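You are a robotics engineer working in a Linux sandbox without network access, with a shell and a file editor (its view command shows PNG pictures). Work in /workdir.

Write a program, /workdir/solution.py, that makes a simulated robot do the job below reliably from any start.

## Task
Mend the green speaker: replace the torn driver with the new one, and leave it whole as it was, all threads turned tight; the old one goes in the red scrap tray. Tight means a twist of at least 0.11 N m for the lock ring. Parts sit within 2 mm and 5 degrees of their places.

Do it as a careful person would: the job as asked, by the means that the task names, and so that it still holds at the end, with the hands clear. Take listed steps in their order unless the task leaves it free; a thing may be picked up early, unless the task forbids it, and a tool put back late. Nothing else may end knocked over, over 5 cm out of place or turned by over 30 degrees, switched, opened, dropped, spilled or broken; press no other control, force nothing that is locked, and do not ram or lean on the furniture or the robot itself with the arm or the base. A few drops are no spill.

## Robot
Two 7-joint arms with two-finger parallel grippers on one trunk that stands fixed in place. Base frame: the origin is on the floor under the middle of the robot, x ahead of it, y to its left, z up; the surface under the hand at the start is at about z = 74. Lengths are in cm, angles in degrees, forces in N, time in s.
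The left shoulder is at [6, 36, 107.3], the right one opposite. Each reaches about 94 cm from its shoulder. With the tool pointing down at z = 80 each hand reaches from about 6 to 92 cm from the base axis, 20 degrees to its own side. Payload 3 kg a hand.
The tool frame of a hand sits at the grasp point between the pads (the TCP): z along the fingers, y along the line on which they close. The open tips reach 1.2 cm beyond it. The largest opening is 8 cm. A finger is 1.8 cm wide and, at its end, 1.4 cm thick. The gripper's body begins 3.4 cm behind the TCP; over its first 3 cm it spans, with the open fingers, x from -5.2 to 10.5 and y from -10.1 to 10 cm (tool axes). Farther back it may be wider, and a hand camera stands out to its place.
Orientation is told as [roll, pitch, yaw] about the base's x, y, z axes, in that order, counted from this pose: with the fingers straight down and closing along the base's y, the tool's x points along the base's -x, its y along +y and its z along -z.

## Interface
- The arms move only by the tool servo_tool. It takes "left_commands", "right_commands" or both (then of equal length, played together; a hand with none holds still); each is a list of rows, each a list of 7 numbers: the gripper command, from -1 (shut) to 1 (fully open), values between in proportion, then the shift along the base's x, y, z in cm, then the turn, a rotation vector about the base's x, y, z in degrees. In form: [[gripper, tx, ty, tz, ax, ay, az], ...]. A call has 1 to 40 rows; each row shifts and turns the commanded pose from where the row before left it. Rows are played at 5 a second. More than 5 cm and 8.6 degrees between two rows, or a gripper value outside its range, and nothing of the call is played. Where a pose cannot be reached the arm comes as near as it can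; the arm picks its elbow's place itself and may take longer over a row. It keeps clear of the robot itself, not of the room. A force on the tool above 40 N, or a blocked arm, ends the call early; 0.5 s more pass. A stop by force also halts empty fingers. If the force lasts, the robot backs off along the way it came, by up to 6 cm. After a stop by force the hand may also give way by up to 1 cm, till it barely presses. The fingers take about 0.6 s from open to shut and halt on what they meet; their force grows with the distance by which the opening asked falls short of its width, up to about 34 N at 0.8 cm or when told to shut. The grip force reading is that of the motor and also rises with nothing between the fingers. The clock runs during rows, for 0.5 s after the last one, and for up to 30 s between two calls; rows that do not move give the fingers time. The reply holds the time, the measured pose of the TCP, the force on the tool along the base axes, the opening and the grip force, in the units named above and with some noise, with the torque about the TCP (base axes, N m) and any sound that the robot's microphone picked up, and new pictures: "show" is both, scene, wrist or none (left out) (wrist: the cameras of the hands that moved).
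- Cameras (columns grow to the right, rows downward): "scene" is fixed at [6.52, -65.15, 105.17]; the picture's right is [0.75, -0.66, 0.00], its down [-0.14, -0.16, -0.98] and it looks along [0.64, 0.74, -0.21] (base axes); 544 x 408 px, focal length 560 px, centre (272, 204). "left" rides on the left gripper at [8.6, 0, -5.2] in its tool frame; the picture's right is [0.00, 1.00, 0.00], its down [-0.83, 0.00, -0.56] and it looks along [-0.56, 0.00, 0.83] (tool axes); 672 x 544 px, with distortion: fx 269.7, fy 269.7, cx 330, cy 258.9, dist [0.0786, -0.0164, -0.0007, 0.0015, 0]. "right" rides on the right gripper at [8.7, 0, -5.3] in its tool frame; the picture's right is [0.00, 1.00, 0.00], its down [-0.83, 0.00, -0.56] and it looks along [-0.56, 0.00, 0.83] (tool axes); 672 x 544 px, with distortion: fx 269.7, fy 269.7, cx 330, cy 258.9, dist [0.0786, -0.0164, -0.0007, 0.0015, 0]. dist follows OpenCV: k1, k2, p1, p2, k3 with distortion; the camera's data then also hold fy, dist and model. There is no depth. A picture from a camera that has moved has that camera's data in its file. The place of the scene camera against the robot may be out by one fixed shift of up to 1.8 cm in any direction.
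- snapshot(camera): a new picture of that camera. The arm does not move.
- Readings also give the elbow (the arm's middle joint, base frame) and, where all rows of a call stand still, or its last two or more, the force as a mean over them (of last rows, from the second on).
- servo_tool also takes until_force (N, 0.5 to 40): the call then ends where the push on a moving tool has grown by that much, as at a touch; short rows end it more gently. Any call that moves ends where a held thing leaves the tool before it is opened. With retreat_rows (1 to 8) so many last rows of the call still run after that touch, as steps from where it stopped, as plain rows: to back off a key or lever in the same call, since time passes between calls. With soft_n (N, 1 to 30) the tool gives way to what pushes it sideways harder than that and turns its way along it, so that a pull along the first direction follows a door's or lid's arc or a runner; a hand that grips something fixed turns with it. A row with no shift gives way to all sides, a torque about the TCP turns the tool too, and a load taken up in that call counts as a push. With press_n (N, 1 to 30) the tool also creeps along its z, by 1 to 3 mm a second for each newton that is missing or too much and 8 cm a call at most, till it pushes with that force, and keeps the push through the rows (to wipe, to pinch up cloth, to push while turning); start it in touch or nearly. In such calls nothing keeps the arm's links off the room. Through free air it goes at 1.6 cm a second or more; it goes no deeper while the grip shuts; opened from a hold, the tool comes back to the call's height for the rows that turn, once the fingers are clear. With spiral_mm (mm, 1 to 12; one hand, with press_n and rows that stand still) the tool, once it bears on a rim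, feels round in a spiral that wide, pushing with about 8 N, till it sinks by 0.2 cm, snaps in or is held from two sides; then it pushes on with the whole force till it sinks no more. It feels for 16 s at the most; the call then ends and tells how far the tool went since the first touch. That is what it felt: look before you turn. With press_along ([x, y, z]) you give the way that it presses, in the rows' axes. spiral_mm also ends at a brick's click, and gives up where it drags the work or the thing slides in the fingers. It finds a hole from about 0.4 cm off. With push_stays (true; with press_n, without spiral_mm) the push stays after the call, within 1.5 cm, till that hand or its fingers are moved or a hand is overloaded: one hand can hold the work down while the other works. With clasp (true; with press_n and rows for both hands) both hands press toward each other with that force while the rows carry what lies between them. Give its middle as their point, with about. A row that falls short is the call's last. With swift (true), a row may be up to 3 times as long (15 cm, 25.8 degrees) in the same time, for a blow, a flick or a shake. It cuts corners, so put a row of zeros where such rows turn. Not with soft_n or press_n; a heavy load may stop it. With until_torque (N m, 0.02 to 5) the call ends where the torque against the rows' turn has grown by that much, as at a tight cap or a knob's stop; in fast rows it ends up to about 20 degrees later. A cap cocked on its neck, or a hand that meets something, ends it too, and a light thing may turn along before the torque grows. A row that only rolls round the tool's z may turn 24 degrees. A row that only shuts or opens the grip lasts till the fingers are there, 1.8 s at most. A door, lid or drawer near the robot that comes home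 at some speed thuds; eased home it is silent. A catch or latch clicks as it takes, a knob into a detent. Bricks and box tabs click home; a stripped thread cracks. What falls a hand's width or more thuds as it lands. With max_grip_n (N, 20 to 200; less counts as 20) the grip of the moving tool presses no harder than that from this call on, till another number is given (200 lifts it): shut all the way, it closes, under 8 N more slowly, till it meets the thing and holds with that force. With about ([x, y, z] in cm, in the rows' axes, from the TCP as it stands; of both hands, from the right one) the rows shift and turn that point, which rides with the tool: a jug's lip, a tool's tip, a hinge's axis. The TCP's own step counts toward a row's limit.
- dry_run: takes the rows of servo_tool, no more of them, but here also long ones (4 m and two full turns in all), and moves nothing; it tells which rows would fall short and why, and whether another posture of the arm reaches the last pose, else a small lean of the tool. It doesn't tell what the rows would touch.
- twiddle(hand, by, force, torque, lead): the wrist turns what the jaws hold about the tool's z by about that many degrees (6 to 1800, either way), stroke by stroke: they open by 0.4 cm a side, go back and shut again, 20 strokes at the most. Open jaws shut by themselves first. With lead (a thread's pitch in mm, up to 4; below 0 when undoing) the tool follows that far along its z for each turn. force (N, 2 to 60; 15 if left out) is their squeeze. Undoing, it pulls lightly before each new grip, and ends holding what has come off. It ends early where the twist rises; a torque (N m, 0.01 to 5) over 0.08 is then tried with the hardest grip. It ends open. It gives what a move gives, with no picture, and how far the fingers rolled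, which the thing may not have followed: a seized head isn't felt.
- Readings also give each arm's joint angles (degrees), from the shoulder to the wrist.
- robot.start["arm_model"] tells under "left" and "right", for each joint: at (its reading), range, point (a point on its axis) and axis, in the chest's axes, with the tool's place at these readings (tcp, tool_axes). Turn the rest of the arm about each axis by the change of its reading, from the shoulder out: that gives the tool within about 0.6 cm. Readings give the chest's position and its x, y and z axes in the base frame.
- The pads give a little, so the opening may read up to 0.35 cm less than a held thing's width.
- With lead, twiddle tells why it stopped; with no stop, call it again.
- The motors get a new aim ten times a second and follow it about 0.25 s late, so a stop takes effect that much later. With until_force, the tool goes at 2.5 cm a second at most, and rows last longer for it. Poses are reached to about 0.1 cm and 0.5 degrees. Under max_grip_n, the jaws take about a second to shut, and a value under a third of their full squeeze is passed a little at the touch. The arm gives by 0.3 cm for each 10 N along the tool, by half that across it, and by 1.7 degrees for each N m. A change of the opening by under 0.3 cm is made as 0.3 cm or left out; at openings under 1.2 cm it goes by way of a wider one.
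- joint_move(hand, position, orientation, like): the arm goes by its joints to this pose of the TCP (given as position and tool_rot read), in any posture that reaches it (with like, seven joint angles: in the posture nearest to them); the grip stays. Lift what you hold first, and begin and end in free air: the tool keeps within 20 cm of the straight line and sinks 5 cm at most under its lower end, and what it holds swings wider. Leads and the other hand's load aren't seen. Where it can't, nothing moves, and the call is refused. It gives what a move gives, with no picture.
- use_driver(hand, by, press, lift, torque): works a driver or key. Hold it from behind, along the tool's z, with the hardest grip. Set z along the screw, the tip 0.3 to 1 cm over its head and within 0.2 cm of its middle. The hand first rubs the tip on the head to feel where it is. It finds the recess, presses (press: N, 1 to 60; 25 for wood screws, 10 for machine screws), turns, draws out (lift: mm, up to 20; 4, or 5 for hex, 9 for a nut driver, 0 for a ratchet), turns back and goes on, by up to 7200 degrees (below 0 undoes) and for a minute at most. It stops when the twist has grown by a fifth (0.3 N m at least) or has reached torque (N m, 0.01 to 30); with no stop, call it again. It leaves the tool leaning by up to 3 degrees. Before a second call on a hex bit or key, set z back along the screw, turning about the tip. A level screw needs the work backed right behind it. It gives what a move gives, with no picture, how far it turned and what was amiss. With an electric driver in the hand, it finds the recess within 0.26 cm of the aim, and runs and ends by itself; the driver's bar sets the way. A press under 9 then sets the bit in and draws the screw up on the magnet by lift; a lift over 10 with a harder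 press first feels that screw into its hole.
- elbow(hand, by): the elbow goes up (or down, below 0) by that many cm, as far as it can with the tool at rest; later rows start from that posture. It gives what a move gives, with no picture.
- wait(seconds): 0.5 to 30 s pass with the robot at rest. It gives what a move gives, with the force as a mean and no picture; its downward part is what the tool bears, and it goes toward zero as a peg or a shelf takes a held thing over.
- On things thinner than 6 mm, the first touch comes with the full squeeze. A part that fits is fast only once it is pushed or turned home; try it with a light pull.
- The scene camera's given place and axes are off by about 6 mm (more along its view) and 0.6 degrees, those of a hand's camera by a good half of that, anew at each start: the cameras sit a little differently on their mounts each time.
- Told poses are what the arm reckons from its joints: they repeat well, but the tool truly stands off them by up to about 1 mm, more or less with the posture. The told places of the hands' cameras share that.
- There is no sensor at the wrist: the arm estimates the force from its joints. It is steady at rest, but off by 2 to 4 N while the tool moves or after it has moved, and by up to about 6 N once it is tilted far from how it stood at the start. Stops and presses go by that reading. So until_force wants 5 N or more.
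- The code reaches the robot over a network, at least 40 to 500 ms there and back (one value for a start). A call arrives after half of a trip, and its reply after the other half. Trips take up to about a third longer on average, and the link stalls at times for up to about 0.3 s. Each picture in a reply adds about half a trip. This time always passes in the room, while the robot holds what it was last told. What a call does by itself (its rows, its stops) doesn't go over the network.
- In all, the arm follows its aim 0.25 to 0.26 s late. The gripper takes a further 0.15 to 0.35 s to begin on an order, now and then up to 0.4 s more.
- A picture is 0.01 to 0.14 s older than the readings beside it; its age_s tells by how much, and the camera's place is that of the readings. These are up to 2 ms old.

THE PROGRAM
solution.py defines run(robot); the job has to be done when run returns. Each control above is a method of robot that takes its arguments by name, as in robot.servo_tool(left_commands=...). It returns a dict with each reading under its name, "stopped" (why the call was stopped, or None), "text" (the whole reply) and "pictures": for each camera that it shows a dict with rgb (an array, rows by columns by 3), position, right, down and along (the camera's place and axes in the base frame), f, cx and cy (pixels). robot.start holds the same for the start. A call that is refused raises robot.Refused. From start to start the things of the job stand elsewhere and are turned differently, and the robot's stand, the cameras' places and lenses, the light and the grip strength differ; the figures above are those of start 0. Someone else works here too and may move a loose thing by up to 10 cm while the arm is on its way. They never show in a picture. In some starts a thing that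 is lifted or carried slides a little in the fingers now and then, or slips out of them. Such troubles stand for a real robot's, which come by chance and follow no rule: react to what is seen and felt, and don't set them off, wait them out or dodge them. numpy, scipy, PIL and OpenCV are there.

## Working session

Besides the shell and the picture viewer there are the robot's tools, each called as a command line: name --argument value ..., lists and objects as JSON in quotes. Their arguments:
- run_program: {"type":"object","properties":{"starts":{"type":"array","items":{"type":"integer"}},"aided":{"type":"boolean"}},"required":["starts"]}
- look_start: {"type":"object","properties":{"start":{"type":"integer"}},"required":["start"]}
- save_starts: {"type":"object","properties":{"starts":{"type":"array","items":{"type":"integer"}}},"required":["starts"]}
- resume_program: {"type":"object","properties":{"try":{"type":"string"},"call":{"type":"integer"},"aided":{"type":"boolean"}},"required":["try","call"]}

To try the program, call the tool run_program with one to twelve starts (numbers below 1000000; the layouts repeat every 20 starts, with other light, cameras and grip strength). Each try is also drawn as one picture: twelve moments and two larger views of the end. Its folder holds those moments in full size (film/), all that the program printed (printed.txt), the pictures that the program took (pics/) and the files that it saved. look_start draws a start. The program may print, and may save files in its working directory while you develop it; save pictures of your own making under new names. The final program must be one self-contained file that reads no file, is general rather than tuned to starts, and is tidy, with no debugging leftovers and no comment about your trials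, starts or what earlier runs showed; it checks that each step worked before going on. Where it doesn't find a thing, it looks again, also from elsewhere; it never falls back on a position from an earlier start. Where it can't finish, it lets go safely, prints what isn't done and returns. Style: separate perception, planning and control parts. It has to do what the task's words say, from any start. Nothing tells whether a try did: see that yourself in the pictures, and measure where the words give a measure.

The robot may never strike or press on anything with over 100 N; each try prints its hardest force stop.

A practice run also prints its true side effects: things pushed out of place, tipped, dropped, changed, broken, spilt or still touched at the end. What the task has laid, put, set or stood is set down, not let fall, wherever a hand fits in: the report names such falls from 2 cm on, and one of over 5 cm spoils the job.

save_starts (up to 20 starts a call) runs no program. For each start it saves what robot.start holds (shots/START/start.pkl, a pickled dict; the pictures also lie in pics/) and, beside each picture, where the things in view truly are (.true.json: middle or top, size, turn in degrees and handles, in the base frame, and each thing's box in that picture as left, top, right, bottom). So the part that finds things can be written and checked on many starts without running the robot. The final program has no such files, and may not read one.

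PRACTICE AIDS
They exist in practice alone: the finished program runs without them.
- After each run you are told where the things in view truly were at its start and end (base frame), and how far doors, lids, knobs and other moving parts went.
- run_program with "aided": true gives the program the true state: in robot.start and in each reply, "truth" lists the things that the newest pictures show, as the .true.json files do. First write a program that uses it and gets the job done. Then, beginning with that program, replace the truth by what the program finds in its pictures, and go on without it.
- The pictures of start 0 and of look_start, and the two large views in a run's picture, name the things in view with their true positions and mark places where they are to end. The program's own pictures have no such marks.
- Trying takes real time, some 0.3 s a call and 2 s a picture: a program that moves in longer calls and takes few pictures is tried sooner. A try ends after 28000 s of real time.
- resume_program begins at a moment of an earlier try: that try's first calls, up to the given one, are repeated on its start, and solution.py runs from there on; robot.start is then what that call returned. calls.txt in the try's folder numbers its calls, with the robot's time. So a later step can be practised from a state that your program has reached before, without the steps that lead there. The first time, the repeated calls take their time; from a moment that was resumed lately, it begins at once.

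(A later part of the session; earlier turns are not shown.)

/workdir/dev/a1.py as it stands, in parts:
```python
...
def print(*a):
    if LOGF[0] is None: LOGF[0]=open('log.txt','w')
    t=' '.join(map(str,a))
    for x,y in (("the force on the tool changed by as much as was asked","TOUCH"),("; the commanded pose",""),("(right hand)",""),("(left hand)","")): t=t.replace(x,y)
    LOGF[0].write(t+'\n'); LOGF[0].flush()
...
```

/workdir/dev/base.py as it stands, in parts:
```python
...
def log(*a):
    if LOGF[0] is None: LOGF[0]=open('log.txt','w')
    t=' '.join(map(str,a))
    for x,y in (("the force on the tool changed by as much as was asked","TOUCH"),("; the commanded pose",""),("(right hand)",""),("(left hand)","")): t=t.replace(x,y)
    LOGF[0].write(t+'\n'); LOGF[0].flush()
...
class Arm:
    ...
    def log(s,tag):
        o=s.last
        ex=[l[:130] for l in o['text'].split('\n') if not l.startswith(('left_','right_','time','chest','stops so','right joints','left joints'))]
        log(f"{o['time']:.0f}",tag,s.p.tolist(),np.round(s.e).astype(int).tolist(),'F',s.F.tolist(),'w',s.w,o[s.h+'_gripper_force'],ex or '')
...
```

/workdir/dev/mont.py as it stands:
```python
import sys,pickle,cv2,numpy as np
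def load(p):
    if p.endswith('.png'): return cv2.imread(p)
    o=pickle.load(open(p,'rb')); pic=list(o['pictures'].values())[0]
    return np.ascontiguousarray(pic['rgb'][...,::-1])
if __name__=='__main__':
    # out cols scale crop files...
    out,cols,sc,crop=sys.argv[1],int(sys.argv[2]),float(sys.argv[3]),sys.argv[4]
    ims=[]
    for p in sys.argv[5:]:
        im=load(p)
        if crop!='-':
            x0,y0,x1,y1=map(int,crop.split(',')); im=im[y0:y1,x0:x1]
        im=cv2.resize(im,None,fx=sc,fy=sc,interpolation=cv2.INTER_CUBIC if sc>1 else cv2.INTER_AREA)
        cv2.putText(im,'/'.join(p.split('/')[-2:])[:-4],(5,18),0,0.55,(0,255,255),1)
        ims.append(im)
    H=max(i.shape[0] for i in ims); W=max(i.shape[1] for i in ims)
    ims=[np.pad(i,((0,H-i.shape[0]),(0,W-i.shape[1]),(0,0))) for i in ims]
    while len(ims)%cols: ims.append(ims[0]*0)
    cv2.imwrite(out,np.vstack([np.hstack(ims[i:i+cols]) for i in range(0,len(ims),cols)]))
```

View /workdir/view/a.png

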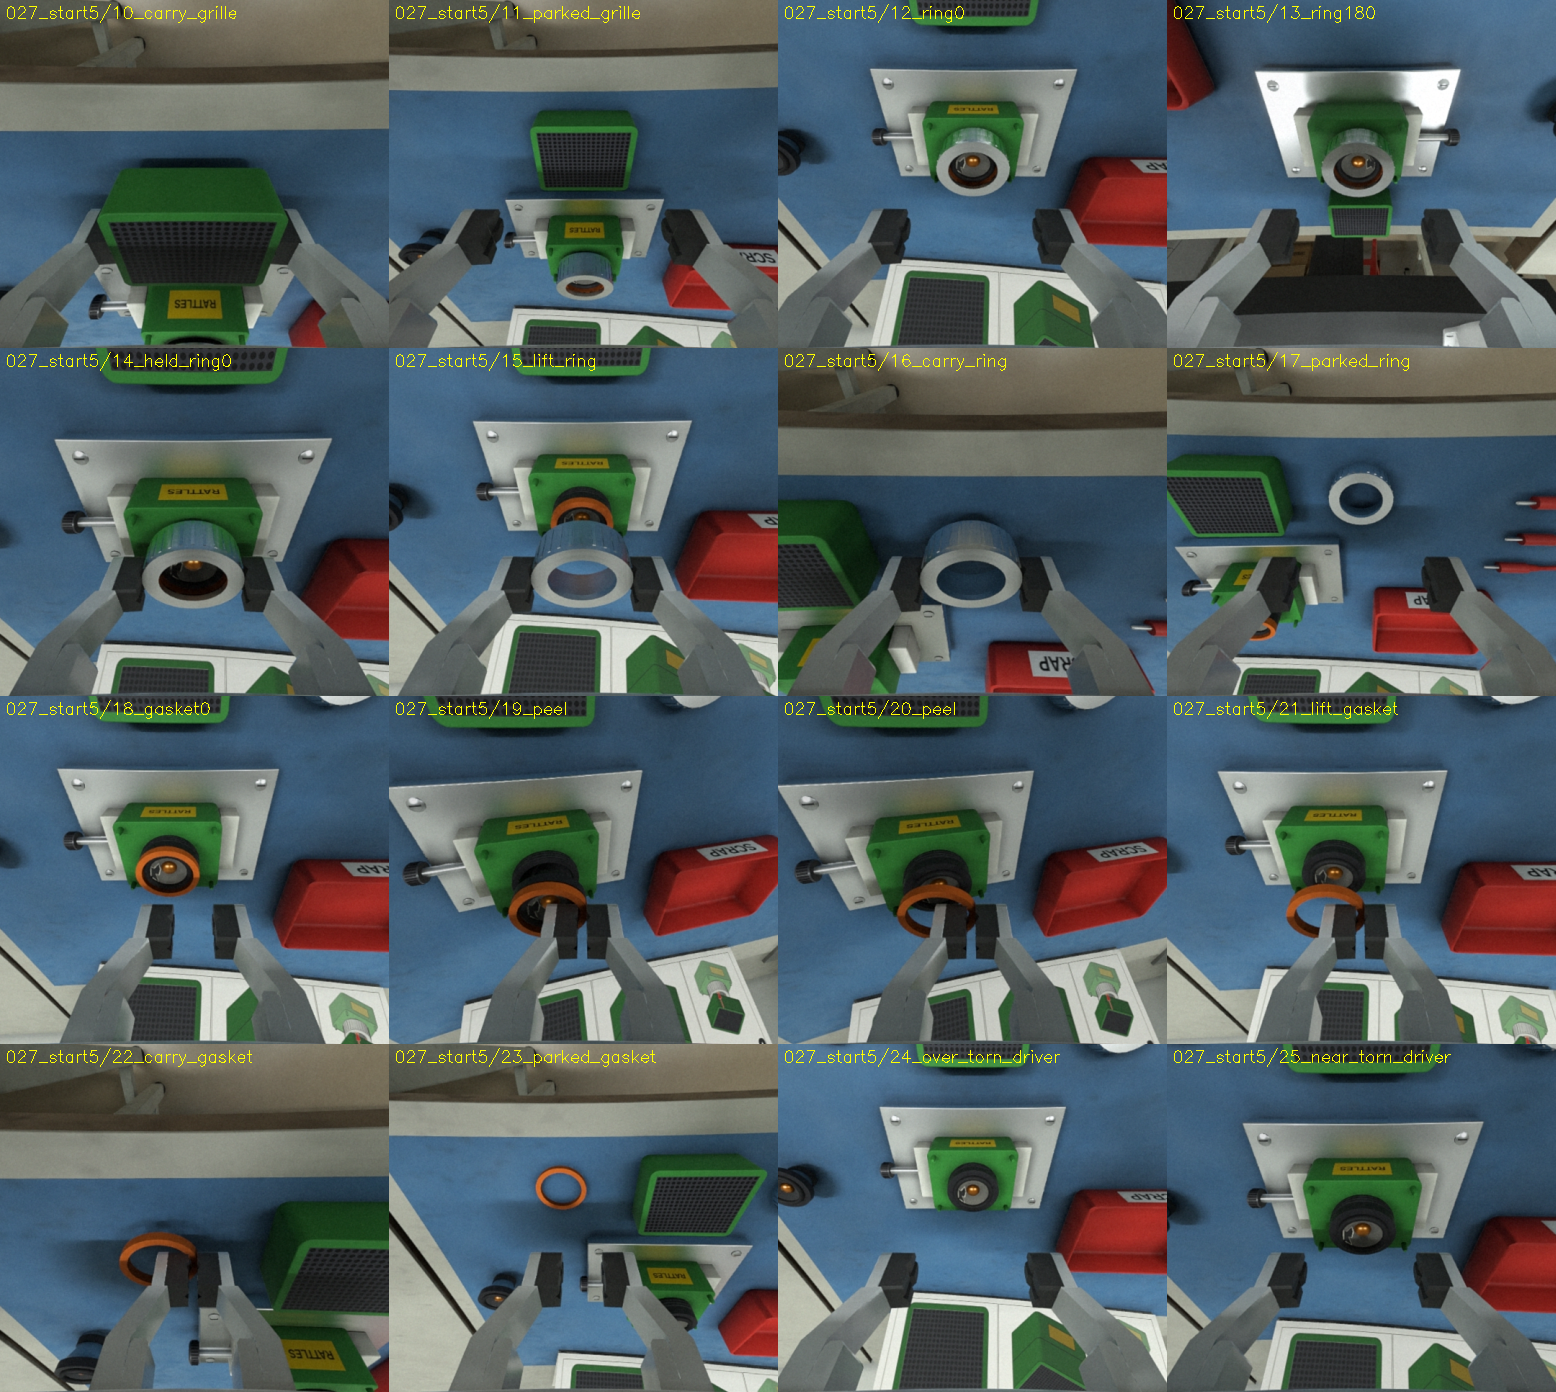

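View /workdir/view/b.png

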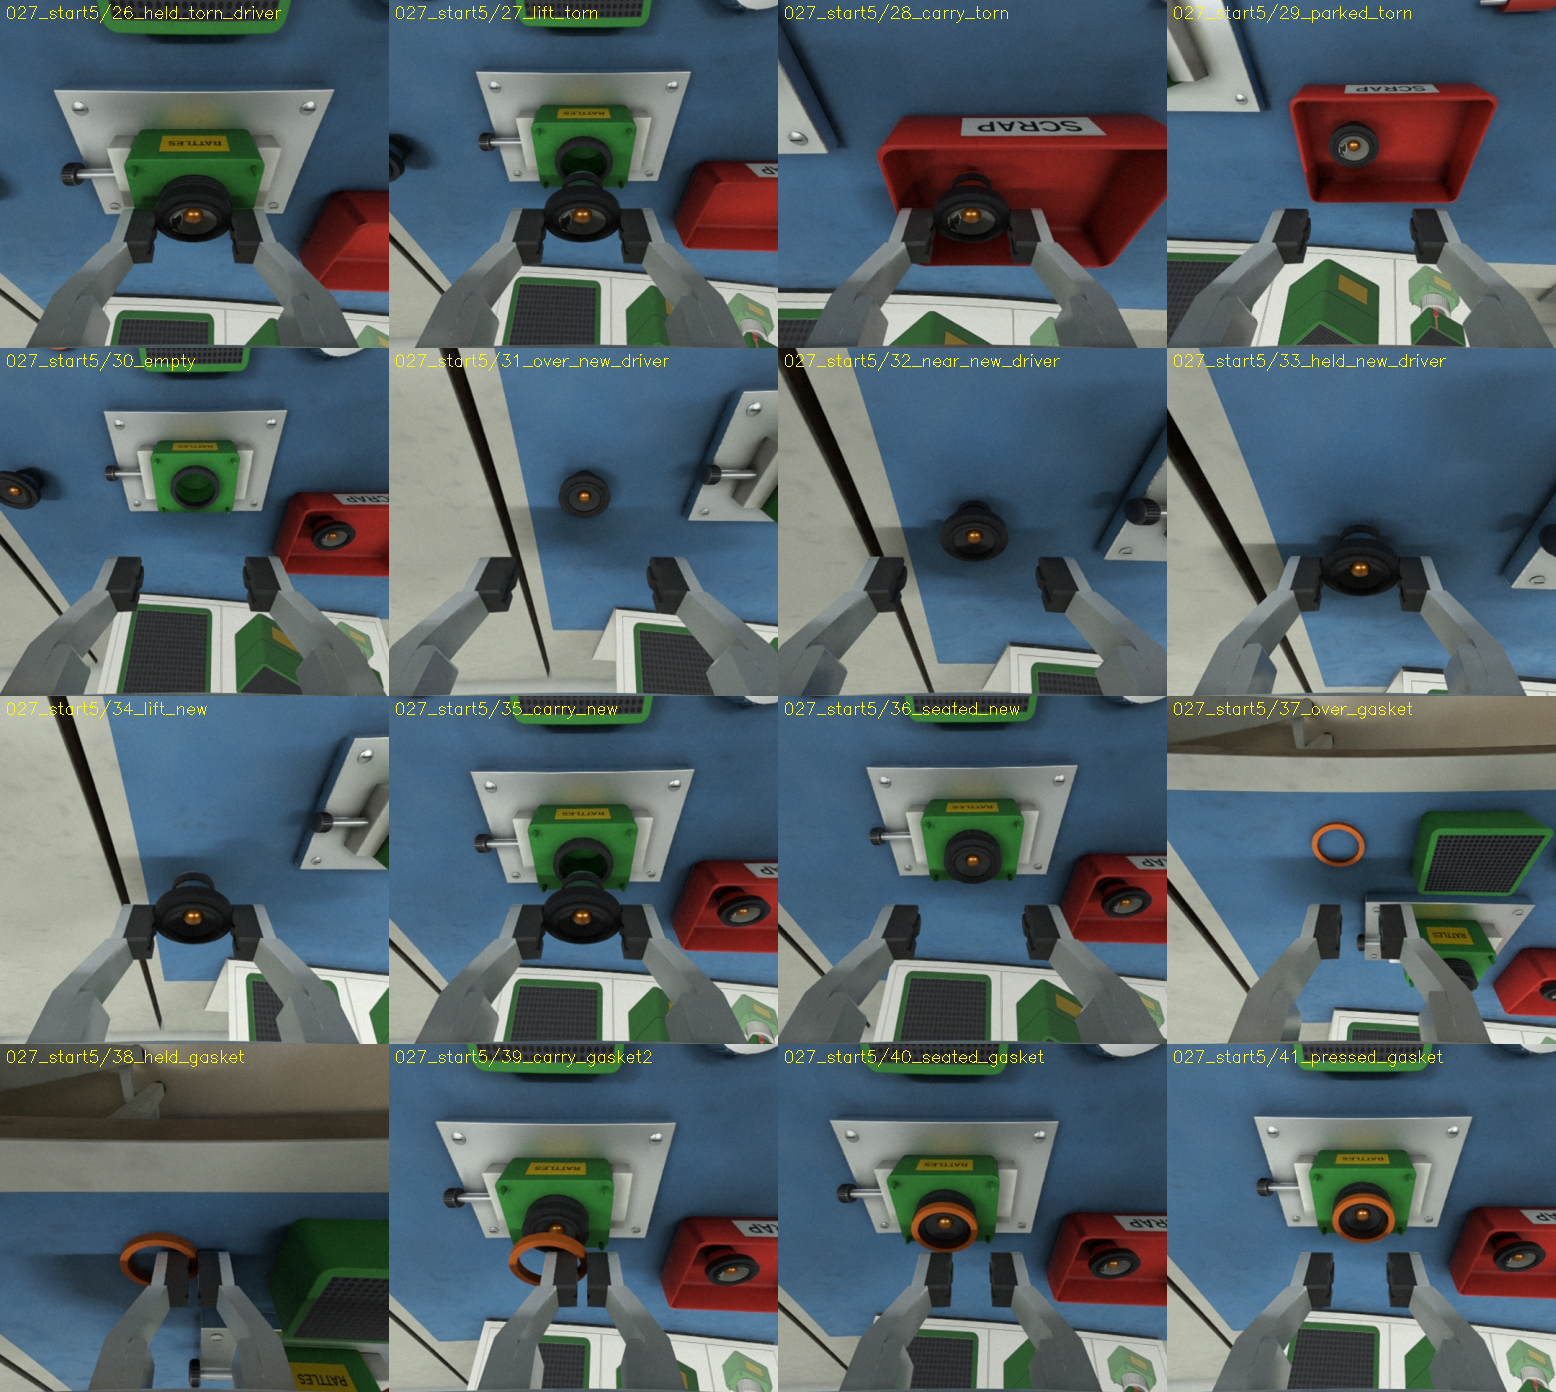

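```bash
cd /workdir && cat > dev/col.py <<'E'
import pickle,glob,numpy as np,cv2
def load(d,n):
    f=sorted(glob.glob(f'{d}/*_{n}.pkl'))
    if not f: return None,None
    o=pickle.load(open(f[0],'rb')); return list(o['pictures'].values())[0],{t['name']:t for t in o['truth']}
def proj(p,X):
    R=np.array([p['right'],p['down'],p['along']]); c=(np.array(X)-p['position'])@R.T
    K=np.array([[p['f'],0,p['cx']],[0,p['fy'],p['cy']],[0,0,1]])
    return cv2.projectPoints(c.reshape(-1,3),np.zeros(3),np.zeros(3),K,np.array(p['dist']))[0][:,0]
def px(p,X):
    u=np.round(proj(p,X)).astype(int); return p['rgb'][u[:,1].clip(0,543),u[:,0].clip(0,671)].astype(int)
a=np.linspace(0,6.28,200); C=np.c_[np.cos(a),np.sin(a),0*a]
for d in sorted(glob.glob('runs/026_*')+glob.glob('runs/027_*')):
    s=d[5:]+' '
    p,T=load(d,'ov0'); im=p['rgb'].astype(int)
    s+='f%.0f '%p['f']
    def m(v): return '%3d,%3d,%3d '%tuple(np.median(v,0))
    S=np.array(T['green grille']['centre']); s+='z%.2f y%.0f '%(S[2],T['green grille']['yaw'])
    s+='mat '+m(px(p,C*2+[S[0]-10,S[1],74])); s+='red '+m(px(p,C+np.r_[T['red scrap tray']['centre'][:2],74.4]))
    s+='mesh '+m(px(p,C+S+[0,0,1.1])); s+='drv '+m(px(p,C*1.2+np.r_[T['new driver']['centre'][:2],76.4]))
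    g=im[(im[...,1]>1.3*im[...,0])&(im[...,1]>1.3*im[...,2])&(im[...,1]>40)]; s+='grn '+m(g)
    p,T=load(d,'parked_gasket')
    if p:
        im=p['rgb'].astype(int)[100:300,230:430]; g=im[(im[...,0]>1.3*im[...,1])&(im[...,1]>1.4*im[...,2])&(im[...,0]>70)]; s+='org '+(m(g) if len(g) else '')
    p,T=load(d,'ring0')
    if p:
        v=px(p,C*1.9+np.r_[S[:2],79.7]); v=v[v.min(1)>np.percentile(v.min(1),50)]; s+='ring '+m(v)
    print(s)
E
python3 dev/col.py; python3 - <<'E'
import json,glob
for i in range(20):
    f=glob.glob(f'/workdir/shots/{i}/pics/*scene*.true.json')[0]
    T=json.load(open(f)); T=T if isinstance(T,list) else T.get('things',T)
    d={t['name']:t for t in T}
    print(i,[(n[:5],d[n].get('centre',d[n].get('top')),d[n].get('yaw')) for n in ('green grille','leaflet') if n in d], len(d)) if i in(0,7,12,13,14,16,18) else None
print(d.keys()); print(d.get('leaflet'))
E
```

```text
026_start1 f270 z79.00 y-90 mat  73, 96,116 red 154, 38, 31 mesh  48, 46, 45 drv  43, 40, 41 grn  52, 80, 46 org 163, 78, 28 ring 140,135,123 
026_start2 f270 z79.00 y-90 mat  80,116,148 red 180, 47, 40 mesh  44, 44, 46 drv  55, 57, 58 grn  58, 99, 56 org 201,106, 45 ring 197,195,188 
026_start3 f270 z79.00 y-90 mat  78,116,151 red 179, 46, 39 mesh  46, 47, 50 drv  41, 41, 42 grn  52, 92, 51 org 198,106, 44 ring 162,163,158 
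026_start4 f270 z79.00 y-90 mat  81,110,132 red 167, 43, 34 mesh  54, 53, 52 drv  46, 44, 42 grn  57, 95, 50 org 175, 90, 34 ring 157,154,140 
027_start10 f270 z79.00 y-90 mat  72,113,150 red 149, 41, 36 mesh  38, 41, 45 drv  48, 51, 54 grn  52, 96, 56 org 158, 85, 35 ring 144,154,151 
027_start11 f270 z79.00 y-90 mat  72,110,147 red 152, 39, 35 mesh  42, 44, 48 drv  32, 34, 35 grn  49, 88, 51 org 172, 93, 40 ring 157,163,160 
027_start12 f270 z79.00 y-90 mat  74,111,142 red 196, 50, 41 mesh  49, 48, 51 drv  46, 50, 48 grn  56, 95, 53 org 180, 94, 40 ring 176,176,167 
027_start13 f270 z79.00 y-90 mat  80,116,150 red 177, 46, 39 mesh  48, 47, 50 drv  44, 42, 42 grn  58, 99, 55 org 181, 96, 39 ring 163,163,155 
027_start14 f270 z79.00 y-90 mat  57, 85,113 red 162, 40, 34 mesh  38, 39, 43 drv  32, 33, 34 grn  44, 76, 43 org  72, 34, 16 ring 149,149,145 
027_start5 f270 z79.00 y-90 mat  71,106,137 red 138, 38, 32 mesh  49, 52, 55 drv  38, 39, 40 grn  53, 95, 53 org 184, 98, 41 ring 152,158,152 
027_start6 f270 z79.00 y-90 mat  71, 97,121 red 189, 49, 40 mesh  46, 44, 44 drv  42, 40, 39 grn  61, 94, 57 org 170, 85, 34 ring 163,157,147 
027_start7 f270 z79.00 y-90 mat  90,131,168 red 212, 58, 48 mesh  56, 56, 58 drv  53, 55, 58 grn  63,105, 60 org 206,108, 47 ring 165,166,157 
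027_start8 f270 z79.00 y-90 mat  88,114,136 red 219, 52, 39 mesh  54, 47, 45 drv  50, 45, 41 grn  64, 92, 49 org 109, 66, 42 ring 187,169,151 
027_start9 f270 z79.00 y-90 mat  78,116,148 red 161, 42, 34 mesh  46, 47, 47 drv  41, 40, 40 grn  52, 91, 49 org ring 152,152,145 
0 [('green', [64.5, -8.0, 79.0], -90.0), ('leafl', [96.9, 3.0, 87.3], -100.0)] 7
7 [('green', [64.5, -3.0, 79.0], -90.0)] 7
12 [('green', [74.5, -13.0, 79.0], -90.0)] 7
13 [('green', [64.5, -8.0, 79.0], -90.0)] 7
14 [('green', [74.5, -3.0, 79.0], -90.0)] 6
16 [('green', [64.5, 2.0, 79.0], -90.0)] 7
18 [('green', [59.5, -3.0, 79.0], -90.0), ('leafl', [85.3, 0.6, 87.3], -91.0)] 7
dict_keys(['new driver', 'green grille', 'scrap', 'red plug', 'red audio lead', 'red scrap tray'])
None
```

```bash
cd /workdir && python3 dev/mont.py view/a.png 3 2.2 220,270,450,440 runs/027_start5/{34_lift_new,28_carry_torn,16_carry_ring,39_carry_gasket2,32_near_new_driver,09_lift_grille}.pkl; python3 dev/mont.py view/b.png 2 2.4 170,110,490,340 runs/027_start5/{30_empty,36_seated_new}.pkl; python3 -c "
import cv2,numpy as np
a=cv2.imread('view/a.png');b=cv2.imread('view/b.png');w=min(a.shape[1],b.shape[1]);im=np.vstack([a[:,:w],b[:,:w]]);cv2.imwrite('view/a.png',(255*(im/255.)**0.65).astype('uint8'))"
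```

```text
(no output)
```

View /workdir/view/a.png

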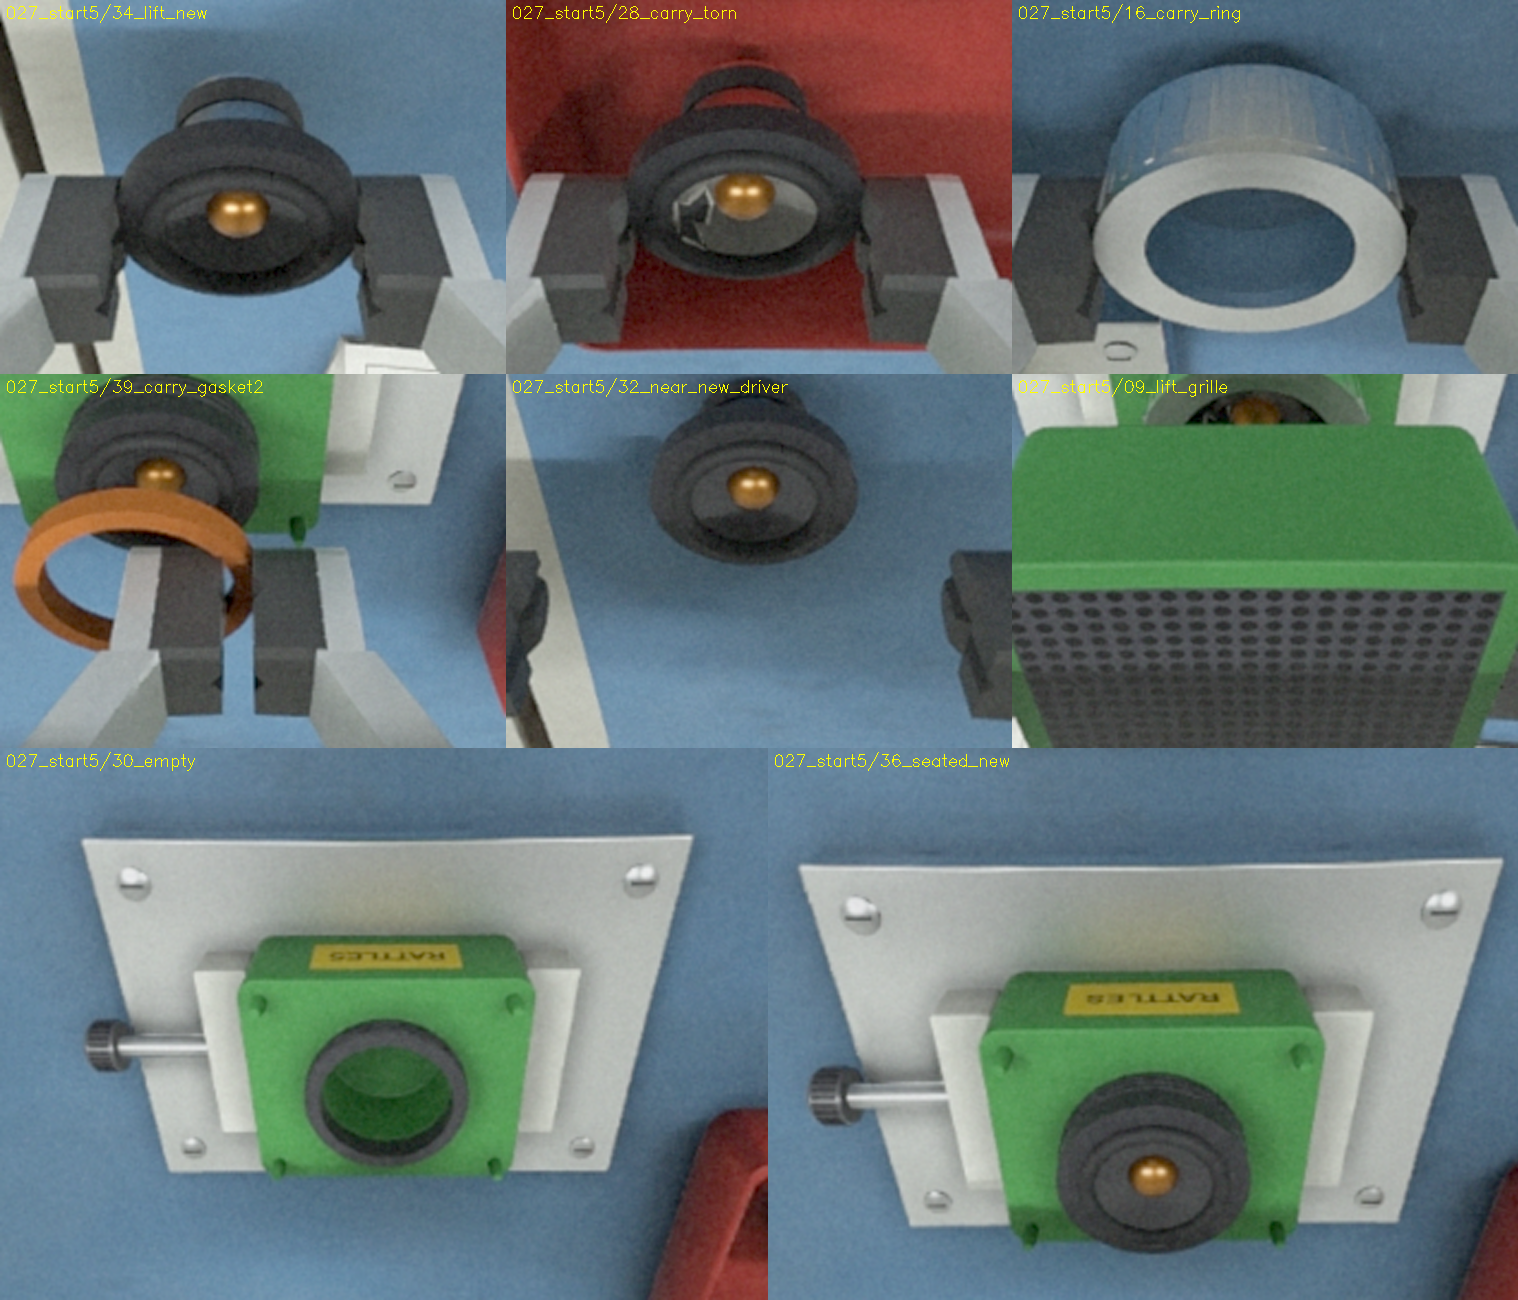

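```bash
mkdir -p /workdir/src && cd /workdir && cat > dev/core0.py <<'E'
import cv2
import numpy as np
from scipy.spatial.transform import Rotation

UP = np.array([0.0, 0.0, 1.0])

def unit(v):
    v = np.asarray(v, float)
    return v / np.maximum(np.linalg.norm(v, axis=-1, keepdims=True), 1e-9)

GREEN, ORANGE, PALE, DARK, RED, BLUE, NOT_GREEN = range(7)

def colour_channels(rgb):
    smooth = cv2.GaussianBlur(rgb.astype(np.float32), (0, 0), 0.8)
    r, g, b = cv2.split(smooth)
    green = (g - np.maximum(r, b)) / (g + 20) / 0.3
    orange = np.minimum(((r - g) / (r + 20) - 0.1) / 0.3, ((g - b) / (r + 20) - 0.07) / 0.15)
    pale = (smooth.min(2) - 60) / 90
    dark = np.log(125 / (smooth.max(2) + 10)) / 0.8
    red = np.minimum(((r - g) / (r + 20) - 0.2) / 0.3, (0.2 - (g - b) / (r + 20)) / 0.1)
    blue = np.minimum((b - r) / (b + 20) / 0.25, (b - g) / (b + 20) / 0.1)
    return np.clip([green, orange, pale, dark, red, blue, 1 - green], 0, 1).astype(np.float32)

class View:
    def __init__(self, picture, mount=np.zeros(6)):
        self.channels = colour_channels(picture["rgb"])
        self.size = np.array(picture["rgb"].shape[1::-1])
        self.focal = np.array([picture["f"], picture.get("fy", picture["f"])])
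        self.centre = np.array([picture["cx"], picture["cy"]])
        self.dist = picture.get("dist", [0.0] * 5)
        self.told_origin = np.array(picture["position"], float)
        self.told_axes = np.array([picture["right"], picture["down"], picture["along"]], float)
        self.remount(mount)

    def remount(self, mount):
        self.origin = self.told_origin + mount[:3] @ self.told_axes
        self.axes = Rotation.from_rotvec(mount[3:], degrees=True).as_matrix() @ self.told_axes

    def project(self, points):
        local = (points - self.origin) @ self.axes.T
        depth = np.maximum(local[..., 2], 0.1)
        x, y = local[..., 0] / depth, local[..., 1] / depth
        k1, k2, p1, p2, k3 = self.dist
        r2 = np.minimum(x * x + y * y, 3.5)
        radial = 1 + r2 * (k1 + r2 * (k2 + r2 * k3))
        u = x * (radial + 2 * p1 * y) + p2 * (r2 + 2 * x * x)
        v = y * (radial + 2 * p2 * x) + p1 * (r2 + 2 * y * y)
        return np.stack([u, v], -1) * self.focal + self.centre

    def sample(self, channel, pixels):
        pixels = np.clip(pixels, 0, self.size - 1.001)
        corner = pixels.astype(int)
        (u, v), (a, b) = np.moveaxis(corner, -1, 0), np.moveaxis(pixels - corner, -1, 0)
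        c = self.channels
        return ((c[channel, v, u] * (1 - a) + c[channel, v, u + 1] * a) * (1 - b)
                + (c[channel, v + 1, u] * (1 - a) + c[channel, v + 1, u + 1] * a) * b)

def circle(count=48):
    angle = np.arange(count) * 2 * np.pi / count
    return np.zeros((count, 3)), np.c_[np.cos(angle), np.sin(angle), np.zeros(count)]

def rectangle(half_x, half_y, count=12):
    along = np.linspace(-1, 1, count)[:, None]
    x, y = np.eye(3)[:2]
    sides = [(s * x, half_x, y * half_y) for s in (1, -1)] + [(s * y, half_y, x * half_x) for s in (1, -1)]
    return (np.vstack([out * half + along * reach for out, half, reach in sides]),
            np.vstack([np.tile(out, (count, 1)) for out, _, _ in sides]))

OUT, IN, TOP, BOTTOM = (1, 0), (-1, 0), (0, 1), (0, -1)
def border(outline, offset, z, face, inward, channel, behind=None):
    core, out = outline
    def spatial(direction): return direction[0] * out + direction[1] * UP
    normal = spatial(face)
    return np.c_[core + offset * out + z * UP, np.cross(spatial(inward), normal), normal,
                 spatial(behind) if behind else -normal, np.full(len(core), channel)]
def corner(outline, offset, z, one, other, channel):
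    return np.vstack([border(outline, offset, z, a, -np.array(b), channel, b) for a, b in ((one, other), (other, one))])

def match(view, edges, place, turn, reach):
    points, tangent, face, behind = (turn.apply(edges[:, k:k + 3]) for k in (0, 3, 6, 9))
    points = points + place
    sight = unit(view.origin - points)
    pixels = view.project(points)
    along = unit(view.project(points + 0.01 * tangent) - pixels)
    inward = np.c_[-along[:, 1], along[:, 0]]
    seen = ((face * sight).sum(1) > 0.05) & ((behind * sight).sum(1) < 0.05) & ((pixels > 4) & (pixels < view.size - 5)).all(1)
    steps = np.arange(-reach - 2, reach + 2.1, 0.5)
    profile = view.sample(edges[:, 12:13].astype(int), pixels[:, None] + steps[:, None] * inward[:, None])
    rise = profile[:, 6:] - profile[:, :-6]
    mid = steps[3:-3]
    best = (rise * (1 - 0.4 * (mid / reach) ** 2))[:, 1:-1].argmax(1) + 1
    rows = np.arange(len(best))
    a, b, c = rise[rows, best - 1], rise[rows, best], rise[rows, best + 1]
    offset = mid[best] + 0.5 * np.clip((c - a) / (2 * np.maximum(2 * b - a - c, 1e-4)), -1, 1)
    return seen, pixels + offset[:, None] * inward, inward, b, offset
E
cat > dev/t1.py <<'E'
import sys,pickle,glob; sys.path.insert(0,'dev')
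from core0 import *
from scipy.optimize import least_squares
def load(d,n):
    f=sorted(glob.glob(f'{d}/*_{n}.pkl'))
    if not f: return None,None
    o=pickle.load(open(f[0],'rb')); return list(o['pictures'].values())[0],{t['name']:t for t in o['truth']}
def mesh(hx,hy,z):
    o=rectangle(hx-0.3,hy-0.3)
    return border(o,0.3,z,TOP,OUT,GREEN)
def bundle(d,names,free):
    V=[];
    for n in names:
        p,T=load(d,n); V.append(View(p))
    S=np.array(T['green grille']['centre']); S[2]=80.1
    x0=np.r_[S,0,np.zeros(6),2.5,3.0]; x=x0.copy()
    sig=np.r_[3,3,free,5,0.4,0.4,0.4,0.4,0.4,0.4,1,1]
    for reach in (12,8,4,2.5,2.5):
        M=[]
        for v in V:
            v.remount(x[4:10]); M.append(match(v,mesh(x[10],x[11],0),x[:3],Rotation.from_euler('z',x[3],degrees=True),reach))
        def res(x,raw=False):
            E=mesh(x[10],x[11],0); P=Rotation.from_euler('z',x[3],degrees=True).apply(E[:,:3])+x[:3]; r=[]
            for v,(seen,tg,nw,b,off) in zip(V,M):
                v.remount(x[4:10]); k=seen&(b>0.25); r.append(((v.project(P)-tg)*nw).sum(1)[k])
            if raw: return r
            return np.r_[np.concatenate(r),(x-x0)/sig*0.7]
        x=least_squares(res,x,loss='soft_l1',f_scale=0.5).x
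    r=res(x,True)
    return x,S,r
if __name__=='__main__':
  for d in sorted(glob.glob('runs/026_*')+glob.glob('runs/027_*')):
    x,S,r=bundle(d,['cal0','cal1','cal2','cal3','cal4','ov1'],float(sys.argv[1]))
    print(d[5:],np.round(x[:3]-S,3),np.round(x[3],2),np.round(x[4:10],2),np.round(x[10:],3),[f'{len(q)}:{np.sqrt((q**2).mean()):.2f}' for q in r])
E
python3 dev/t1.py 3
```

```text
026_start1 [-0.026  0.112  0.13 ] -0.33 [-0.58  0.27  0.16 -0.29  0.07 -0.42] [2.835 3.337] ['38:0.50', '48:0.59', '37:0.76', '38:0.51', '38:0.70', '37:1.04']
026_start2 [-0.056  0.007 -0.144] -0.42 [-0.01  0.44  0.32 -0.15 -0.13 -0.5 ] [2.833 3.338] ['38:0.57', '48:0.66', '38:0.58', '38:0.53', '38:0.67', '37:1.19']
026_start3 [0.124 0.068 0.029] -0.15 [-0.04  0.29  0.72  0.06 -0.07 -0.52] [2.845 3.35 ] ['38:0.56', '48:0.61', '38:0.73', '38:0.65', '38:0.69', '37:1.29']
026_start4 [-0.057  0.101 -0.101] -0.51 [ 0.27  0.22  0.58 -0.18  0.12 -0.2 ] [2.843 3.338] ['38:0.66', '48:0.59', '38:0.67', '38:0.52', '38:0.62', '37:1.19']
027_start10 [ 0.003 -0.007 -0.003] -0.2 [ 0.52  0.28 -0.45  0.05  0.15  0.08] [2.866 3.367] ['38:0.61', '48:0.67', '38:0.81', '37:0.74', '38:0.77', '37:1.28']
027_start11 [ 0.024 -0.047  0.081] -0.38 [-0.11  0.09 -0.08  0.11  0.34 -0.54] [2.849 3.35 ] ['38:0.56', '48:0.68', '38:0.85', '38:0.81', '38:0.72', '37:1.23']
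027_start12 [-0.004 -0.04   0.211] -0.65 [-0.09  0.19 -0.87 -0.54  0.14 -0.47] [2.872 3.363] ['38:0.64', '48:1.09', '38:0.98', '38:0.64', '38:1.08', '37:1.04']
027_start13 [-0.004 -0.034  0.047] -0.47 [-0.03 -0.13 -0.49 -0.17  0.19 -0.51] [2.852 3.344] ['38:0.59', '48:0.68', '38:0.99', '38:0.65', '38:0.73', '37:1.27']
027_start14 [ 0.086 -0.012  0.043] -0.08 [-0.17  0.11 -0.22 -0.12  0.46 -0.07] [2.824 3.327] ['38:0.64', '38:0.58', '38:0.60', '38:0.61', '38:0.93', '37:1.36']
027_start5 [-0.011  0.087 -0.047] -0.29 [ 0.13 -0.05  0.3   0.07  0.26 -0.4 ] [2.868 3.366] ['38:0.75', '48:0.70', '38:0.88', '38:0.76', '38:0.76', '37:1.27']
027_start6 [-0.032 -0.023 -0.082] -0.44 [ 0.1   0.25 -1.23  0.05  0.06 -0.27] [2.861 3.354] ['38:0.49', '48:0.55', '38:0.73', '38:0.52', '38:0.64', '37:1.09']
027_start7 [ 0.139 -0.017  0.095] -0.42 [ 0.51  0.12 -0.83  0.07  0.25 -0.1 ] [2.87  3.383] ['38:0.56', '48:0.75', '38:0.87', '38:0.74', '37:0.61', '38:1.27']
027_start8 [-0.11   0.036 -0.004] -0.42 [ 0.18  0.38 -0.59 -0.19 -0.03 -0.63] [2.825 3.325] ['38:0.53', '48:0.56', '39:0.98', '38:0.60', '38:0.71', '38:1.00']
027_start9 [ 0.05  -0.085 -0.059] -0.53 [ 0.19  0.03 -0.23 -0.43  0.48 -0.05] [2.864 3.357] ['38:0.56', '48:0.72', '38:0.90', '38:0.68', '38:0.74', '37:1.26']
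```

```bash
cd /workdir && sed -i 's/inward = np.c_\[-along\[:, 1\], along\[:, 0\]\]/inward = np.c_[along[:, 1], -along[:, 0]]/' dev/core0.py && python3 dev/t1.py 3
```

```text
026_start1 [-0.034  0.116  0.091] 0.21 [-0.64  0.15  0.44 -0.1  -0.21 -0.07] [2.319 2.825] ['48:0.24', '48:0.27', '48:0.47', '48:0.25', '48:0.19', '48:0.42']
026_start2 [-0.048  0.002 -0.073] 0.03 [-0.12  0.38  0.59  0.01 -0.56 -0.27] [2.273 2.779] ['48:0.28', '48:0.32', '48:0.66', '48:0.42', '48:0.24', '48:0.58']
026_start3 [0.121 0.064 0.095] 0.3 [-0.16  0.25  0.99  0.15 -0.5  -0.29] [2.29  2.791] ['48:0.29', '48:0.27', '48:0.47', '48:0.31', '48:0.23', '48:0.65']
026_start4 [-0.054  0.089 -0.097] -0.07 [ 0.12  0.14  0.92 -0.05 -0.4   0.07] [2.27  2.772] ['48:0.26', '48:0.31', '48:0.40', '48:0.35', '48:0.29', '48:0.66']
027_start10 [-0.007 -0.009 -0.021] -0.02 [ 0.39  0.2  -0.14  0.1  -0.26  0.23] [2.311 2.818] ['48:0.24', '48:0.22', '48:0.42', '48:0.33', '48:0.29', '48:0.50']
027_start11 [ 0.02  -0.048  0.09 ] -0.04 [-0.22  0.02  0.22  0.15 -0.04 -0.4 ] [2.294 2.797] ['48:0.27', '48:0.20', '48:0.51', '48:0.28', '48:0.32', '48:0.54']
027_start12 [ 0.001 -0.041 -0.098] 0.0 [-0.22 -0.15 -0.19 -0.17 -0.28 -0.21] [2.257 2.762] ['48:0.28', '48:0.28', '48:0.61', '48:0.29', '48:0.31', '48:0.73']
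027_start13 [-0.002 -0.033 -0.042] 0.03 [-0.13 -0.34 -0.08  0.2  -0.17 -0.17] [2.27  2.771] ['48:0.25', '48:0.23', '48:0.50', '48:0.26', '48:0.24', '48:0.59']
027_start14 [ 0.08  -0.014 -0.152] 0.11 [-0.26 -0.12  0.16  0.13  0.16  0.01] [2.298 2.802] ['48:0.29', '48:0.32', '48:0.50', '48:0.30', '48:0.26', '48:0.48']
027_start5 [-0.024  0.081 -0.049] 0.17 [ 0.01 -0.19  0.64  0.35 -0.19 -0.1 ] [2.289 2.791] ['48:0.22', '48:0.27', '48:0.42', '48:0.40', '48:0.34', '48:0.61']
027_start6 [-0.026 -0.02  -0.069] 0.13 [ 0.01  0.17 -0.92  0.17 -0.26  0.09] [2.305 2.806] ['48:0.22', '48:0.35', '48:0.43', '48:0.30', '48:0.22', '48:0.64']
027_start7 [ 0.145 -0.     0.036] -0.02 [ 0.38  0.02 -0.34  0.11 -0.15  0.08] [2.256 2.767] ['48:0.24', '48:0.26', '48:0.70', '48:0.32', '48:0.40', '48:0.76']
027_start8 [-0.096  0.052 -0.08 ] 0.02 [ 0.13  0.27 -0.25 -0.07 -0.22 -0.26] [2.334 2.835] ['48:0.27', '48:0.28', '48:0.67', '48:0.36', '48:0.21', '48:0.40']
027_start9 [ 0.051 -0.084 -0.083] -0.17 [ 0.06 -0.1   0.11 -0.25  0.04  0.18] [2.281 2.786] ['48:0.25', '48:0.19', '48:0.43', '48:0.23', '48:0.28', '48:0.65']
```

```bash
cd /workdir && python3 - <<'E'
s=open('dev/core0.py').read()
s=s.replace("    return np.clip([green, orange, pale, dark, red, blue, 1 - green], 0, 1).astype(np.float32)","""    return np.array([(g-(r+b)/2)/40,(r-b)/120,smooth.min(2)/90,-smooth.max(2)/55,(r-g)/100,(b-r)/60,-(g-(r+b)/2)/40])""")
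open('dev/core0.py','w').write(s)
E
python3 dev/t1.py 3
```

```text
026_start1 [-0.033  0.115  0.095] 0.16 [-0.63  0.14  0.37 -0.04 -0.16 -0.09] [2.388 2.895] ['48:0.14', '48:0.17', '48:0.22', '48:0.24', '48:0.19', '48:0.26']
026_start2 [-0.05   0.004 -0.074] 0.03 [-0.1   0.34  0.51  0.12 -0.47 -0.25] [2.366 2.871] ['48:0.21', '48:0.31', '48:0.33', '48:0.24', '48:0.12', '48:0.28']
026_start3 [0.119 0.066 0.08 ] 0.25 [-0.13  0.21  0.92  0.25 -0.41 -0.31] [2.38  2.881] ['48:0.22', '48:0.24', '48:0.18', '48:0.19', '48:0.15', '48:0.33']
026_start4 [-0.058  0.091 -0.106] -0.1 [ 0.16  0.11  0.81  0.03 -0.28  0.04] [2.374 2.877] ['48:0.19', '48:0.19', '48:0.21', '48:0.19', '48:0.21', '48:0.26']
027_start10 [-0.006 -0.01   0.027] 0.02 [ 0.42  0.21 -0.25  0.13 -0.18  0.23] [2.39  2.899] ['48:0.19', '48:0.11', '48:0.28', '48:0.23', '48:0.21', '48:0.31']
027_start11 [ 0.017 -0.049  0.085] 0.01 [-0.2  -0.02  0.16  0.27  0.02 -0.37] [2.374 2.879] ['48:0.22', '48:0.17', '48:0.21', '48:0.22', '48:0.26', '48:0.34']
027_start12 [-0.006 -0.038 -0.113] -0.04 [-0.2  -0.18 -0.26 -0.09 -0.25 -0.24] [2.364 2.868] ['48:0.19', '48:0.23', '48:0.23', '48:0.20', '48:0.21', '48:0.44']
027_start13 [-0.005 -0.032 -0.032] -0.09 [-0.11 -0.35 -0.19  0.2  -0.1  -0.23] [2.374 2.875] ['48:0.18', '48:0.21', '48:0.29', '48:0.16', '48:0.22', '48:0.34']
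027_start14 [ 0.077 -0.014 -0.141] 0.13 [-0.24 -0.15  0.09  0.22  0.23  0.04] [2.383 2.879] ['48:0.28', '48:0.27', '48:0.20', '48:0.18', '48:0.17', '48:0.21']
027_start5 [-0.018  0.082 -0.021] 0.1 [ 0.03 -0.19  0.55  0.36 -0.11 -0.13] [2.379 2.881] ['48:0.16', '48:0.17', '48:0.19', '48:0.29', '48:0.19', '48:0.29']
027_start6 [-0.027 -0.022 -0.068] 0.04 [ 0.02  0.15 -1.01  0.26 -0.22  0.07] [2.393 2.897] ['48:0.15', '48:0.23', '48:0.20', '48:0.17', '48:0.17', '48:0.36']
027_start7 [ 0.14  -0.003  0.026] -0.07 [ 0.4  -0.03 -0.44  0.23 -0.09  0.08] [2.374 2.879] ['48:0.22', '48:0.19', '48:0.24', '48:0.30', '48:0.29', '48:0.47']
027_start8 [-0.1    0.049 -0.077] 0.01 [ 0.15  0.27 -0.32 -0.06 -0.18 -0.24] [2.384 2.89 ] ['48:0.26', '48:0.12', '48:0.25', '48:0.22', '48:0.21', '48:0.49']
027_start9 [ 0.05  -0.084 -0.078] -0.23 [ 0.09 -0.11  0.03 -0.2   0.12  0.17] [2.378 2.887] ['48:0.18', '48:0.22', '48:0.28', '48:0.17', '48:0.16', '48:0.31']
```

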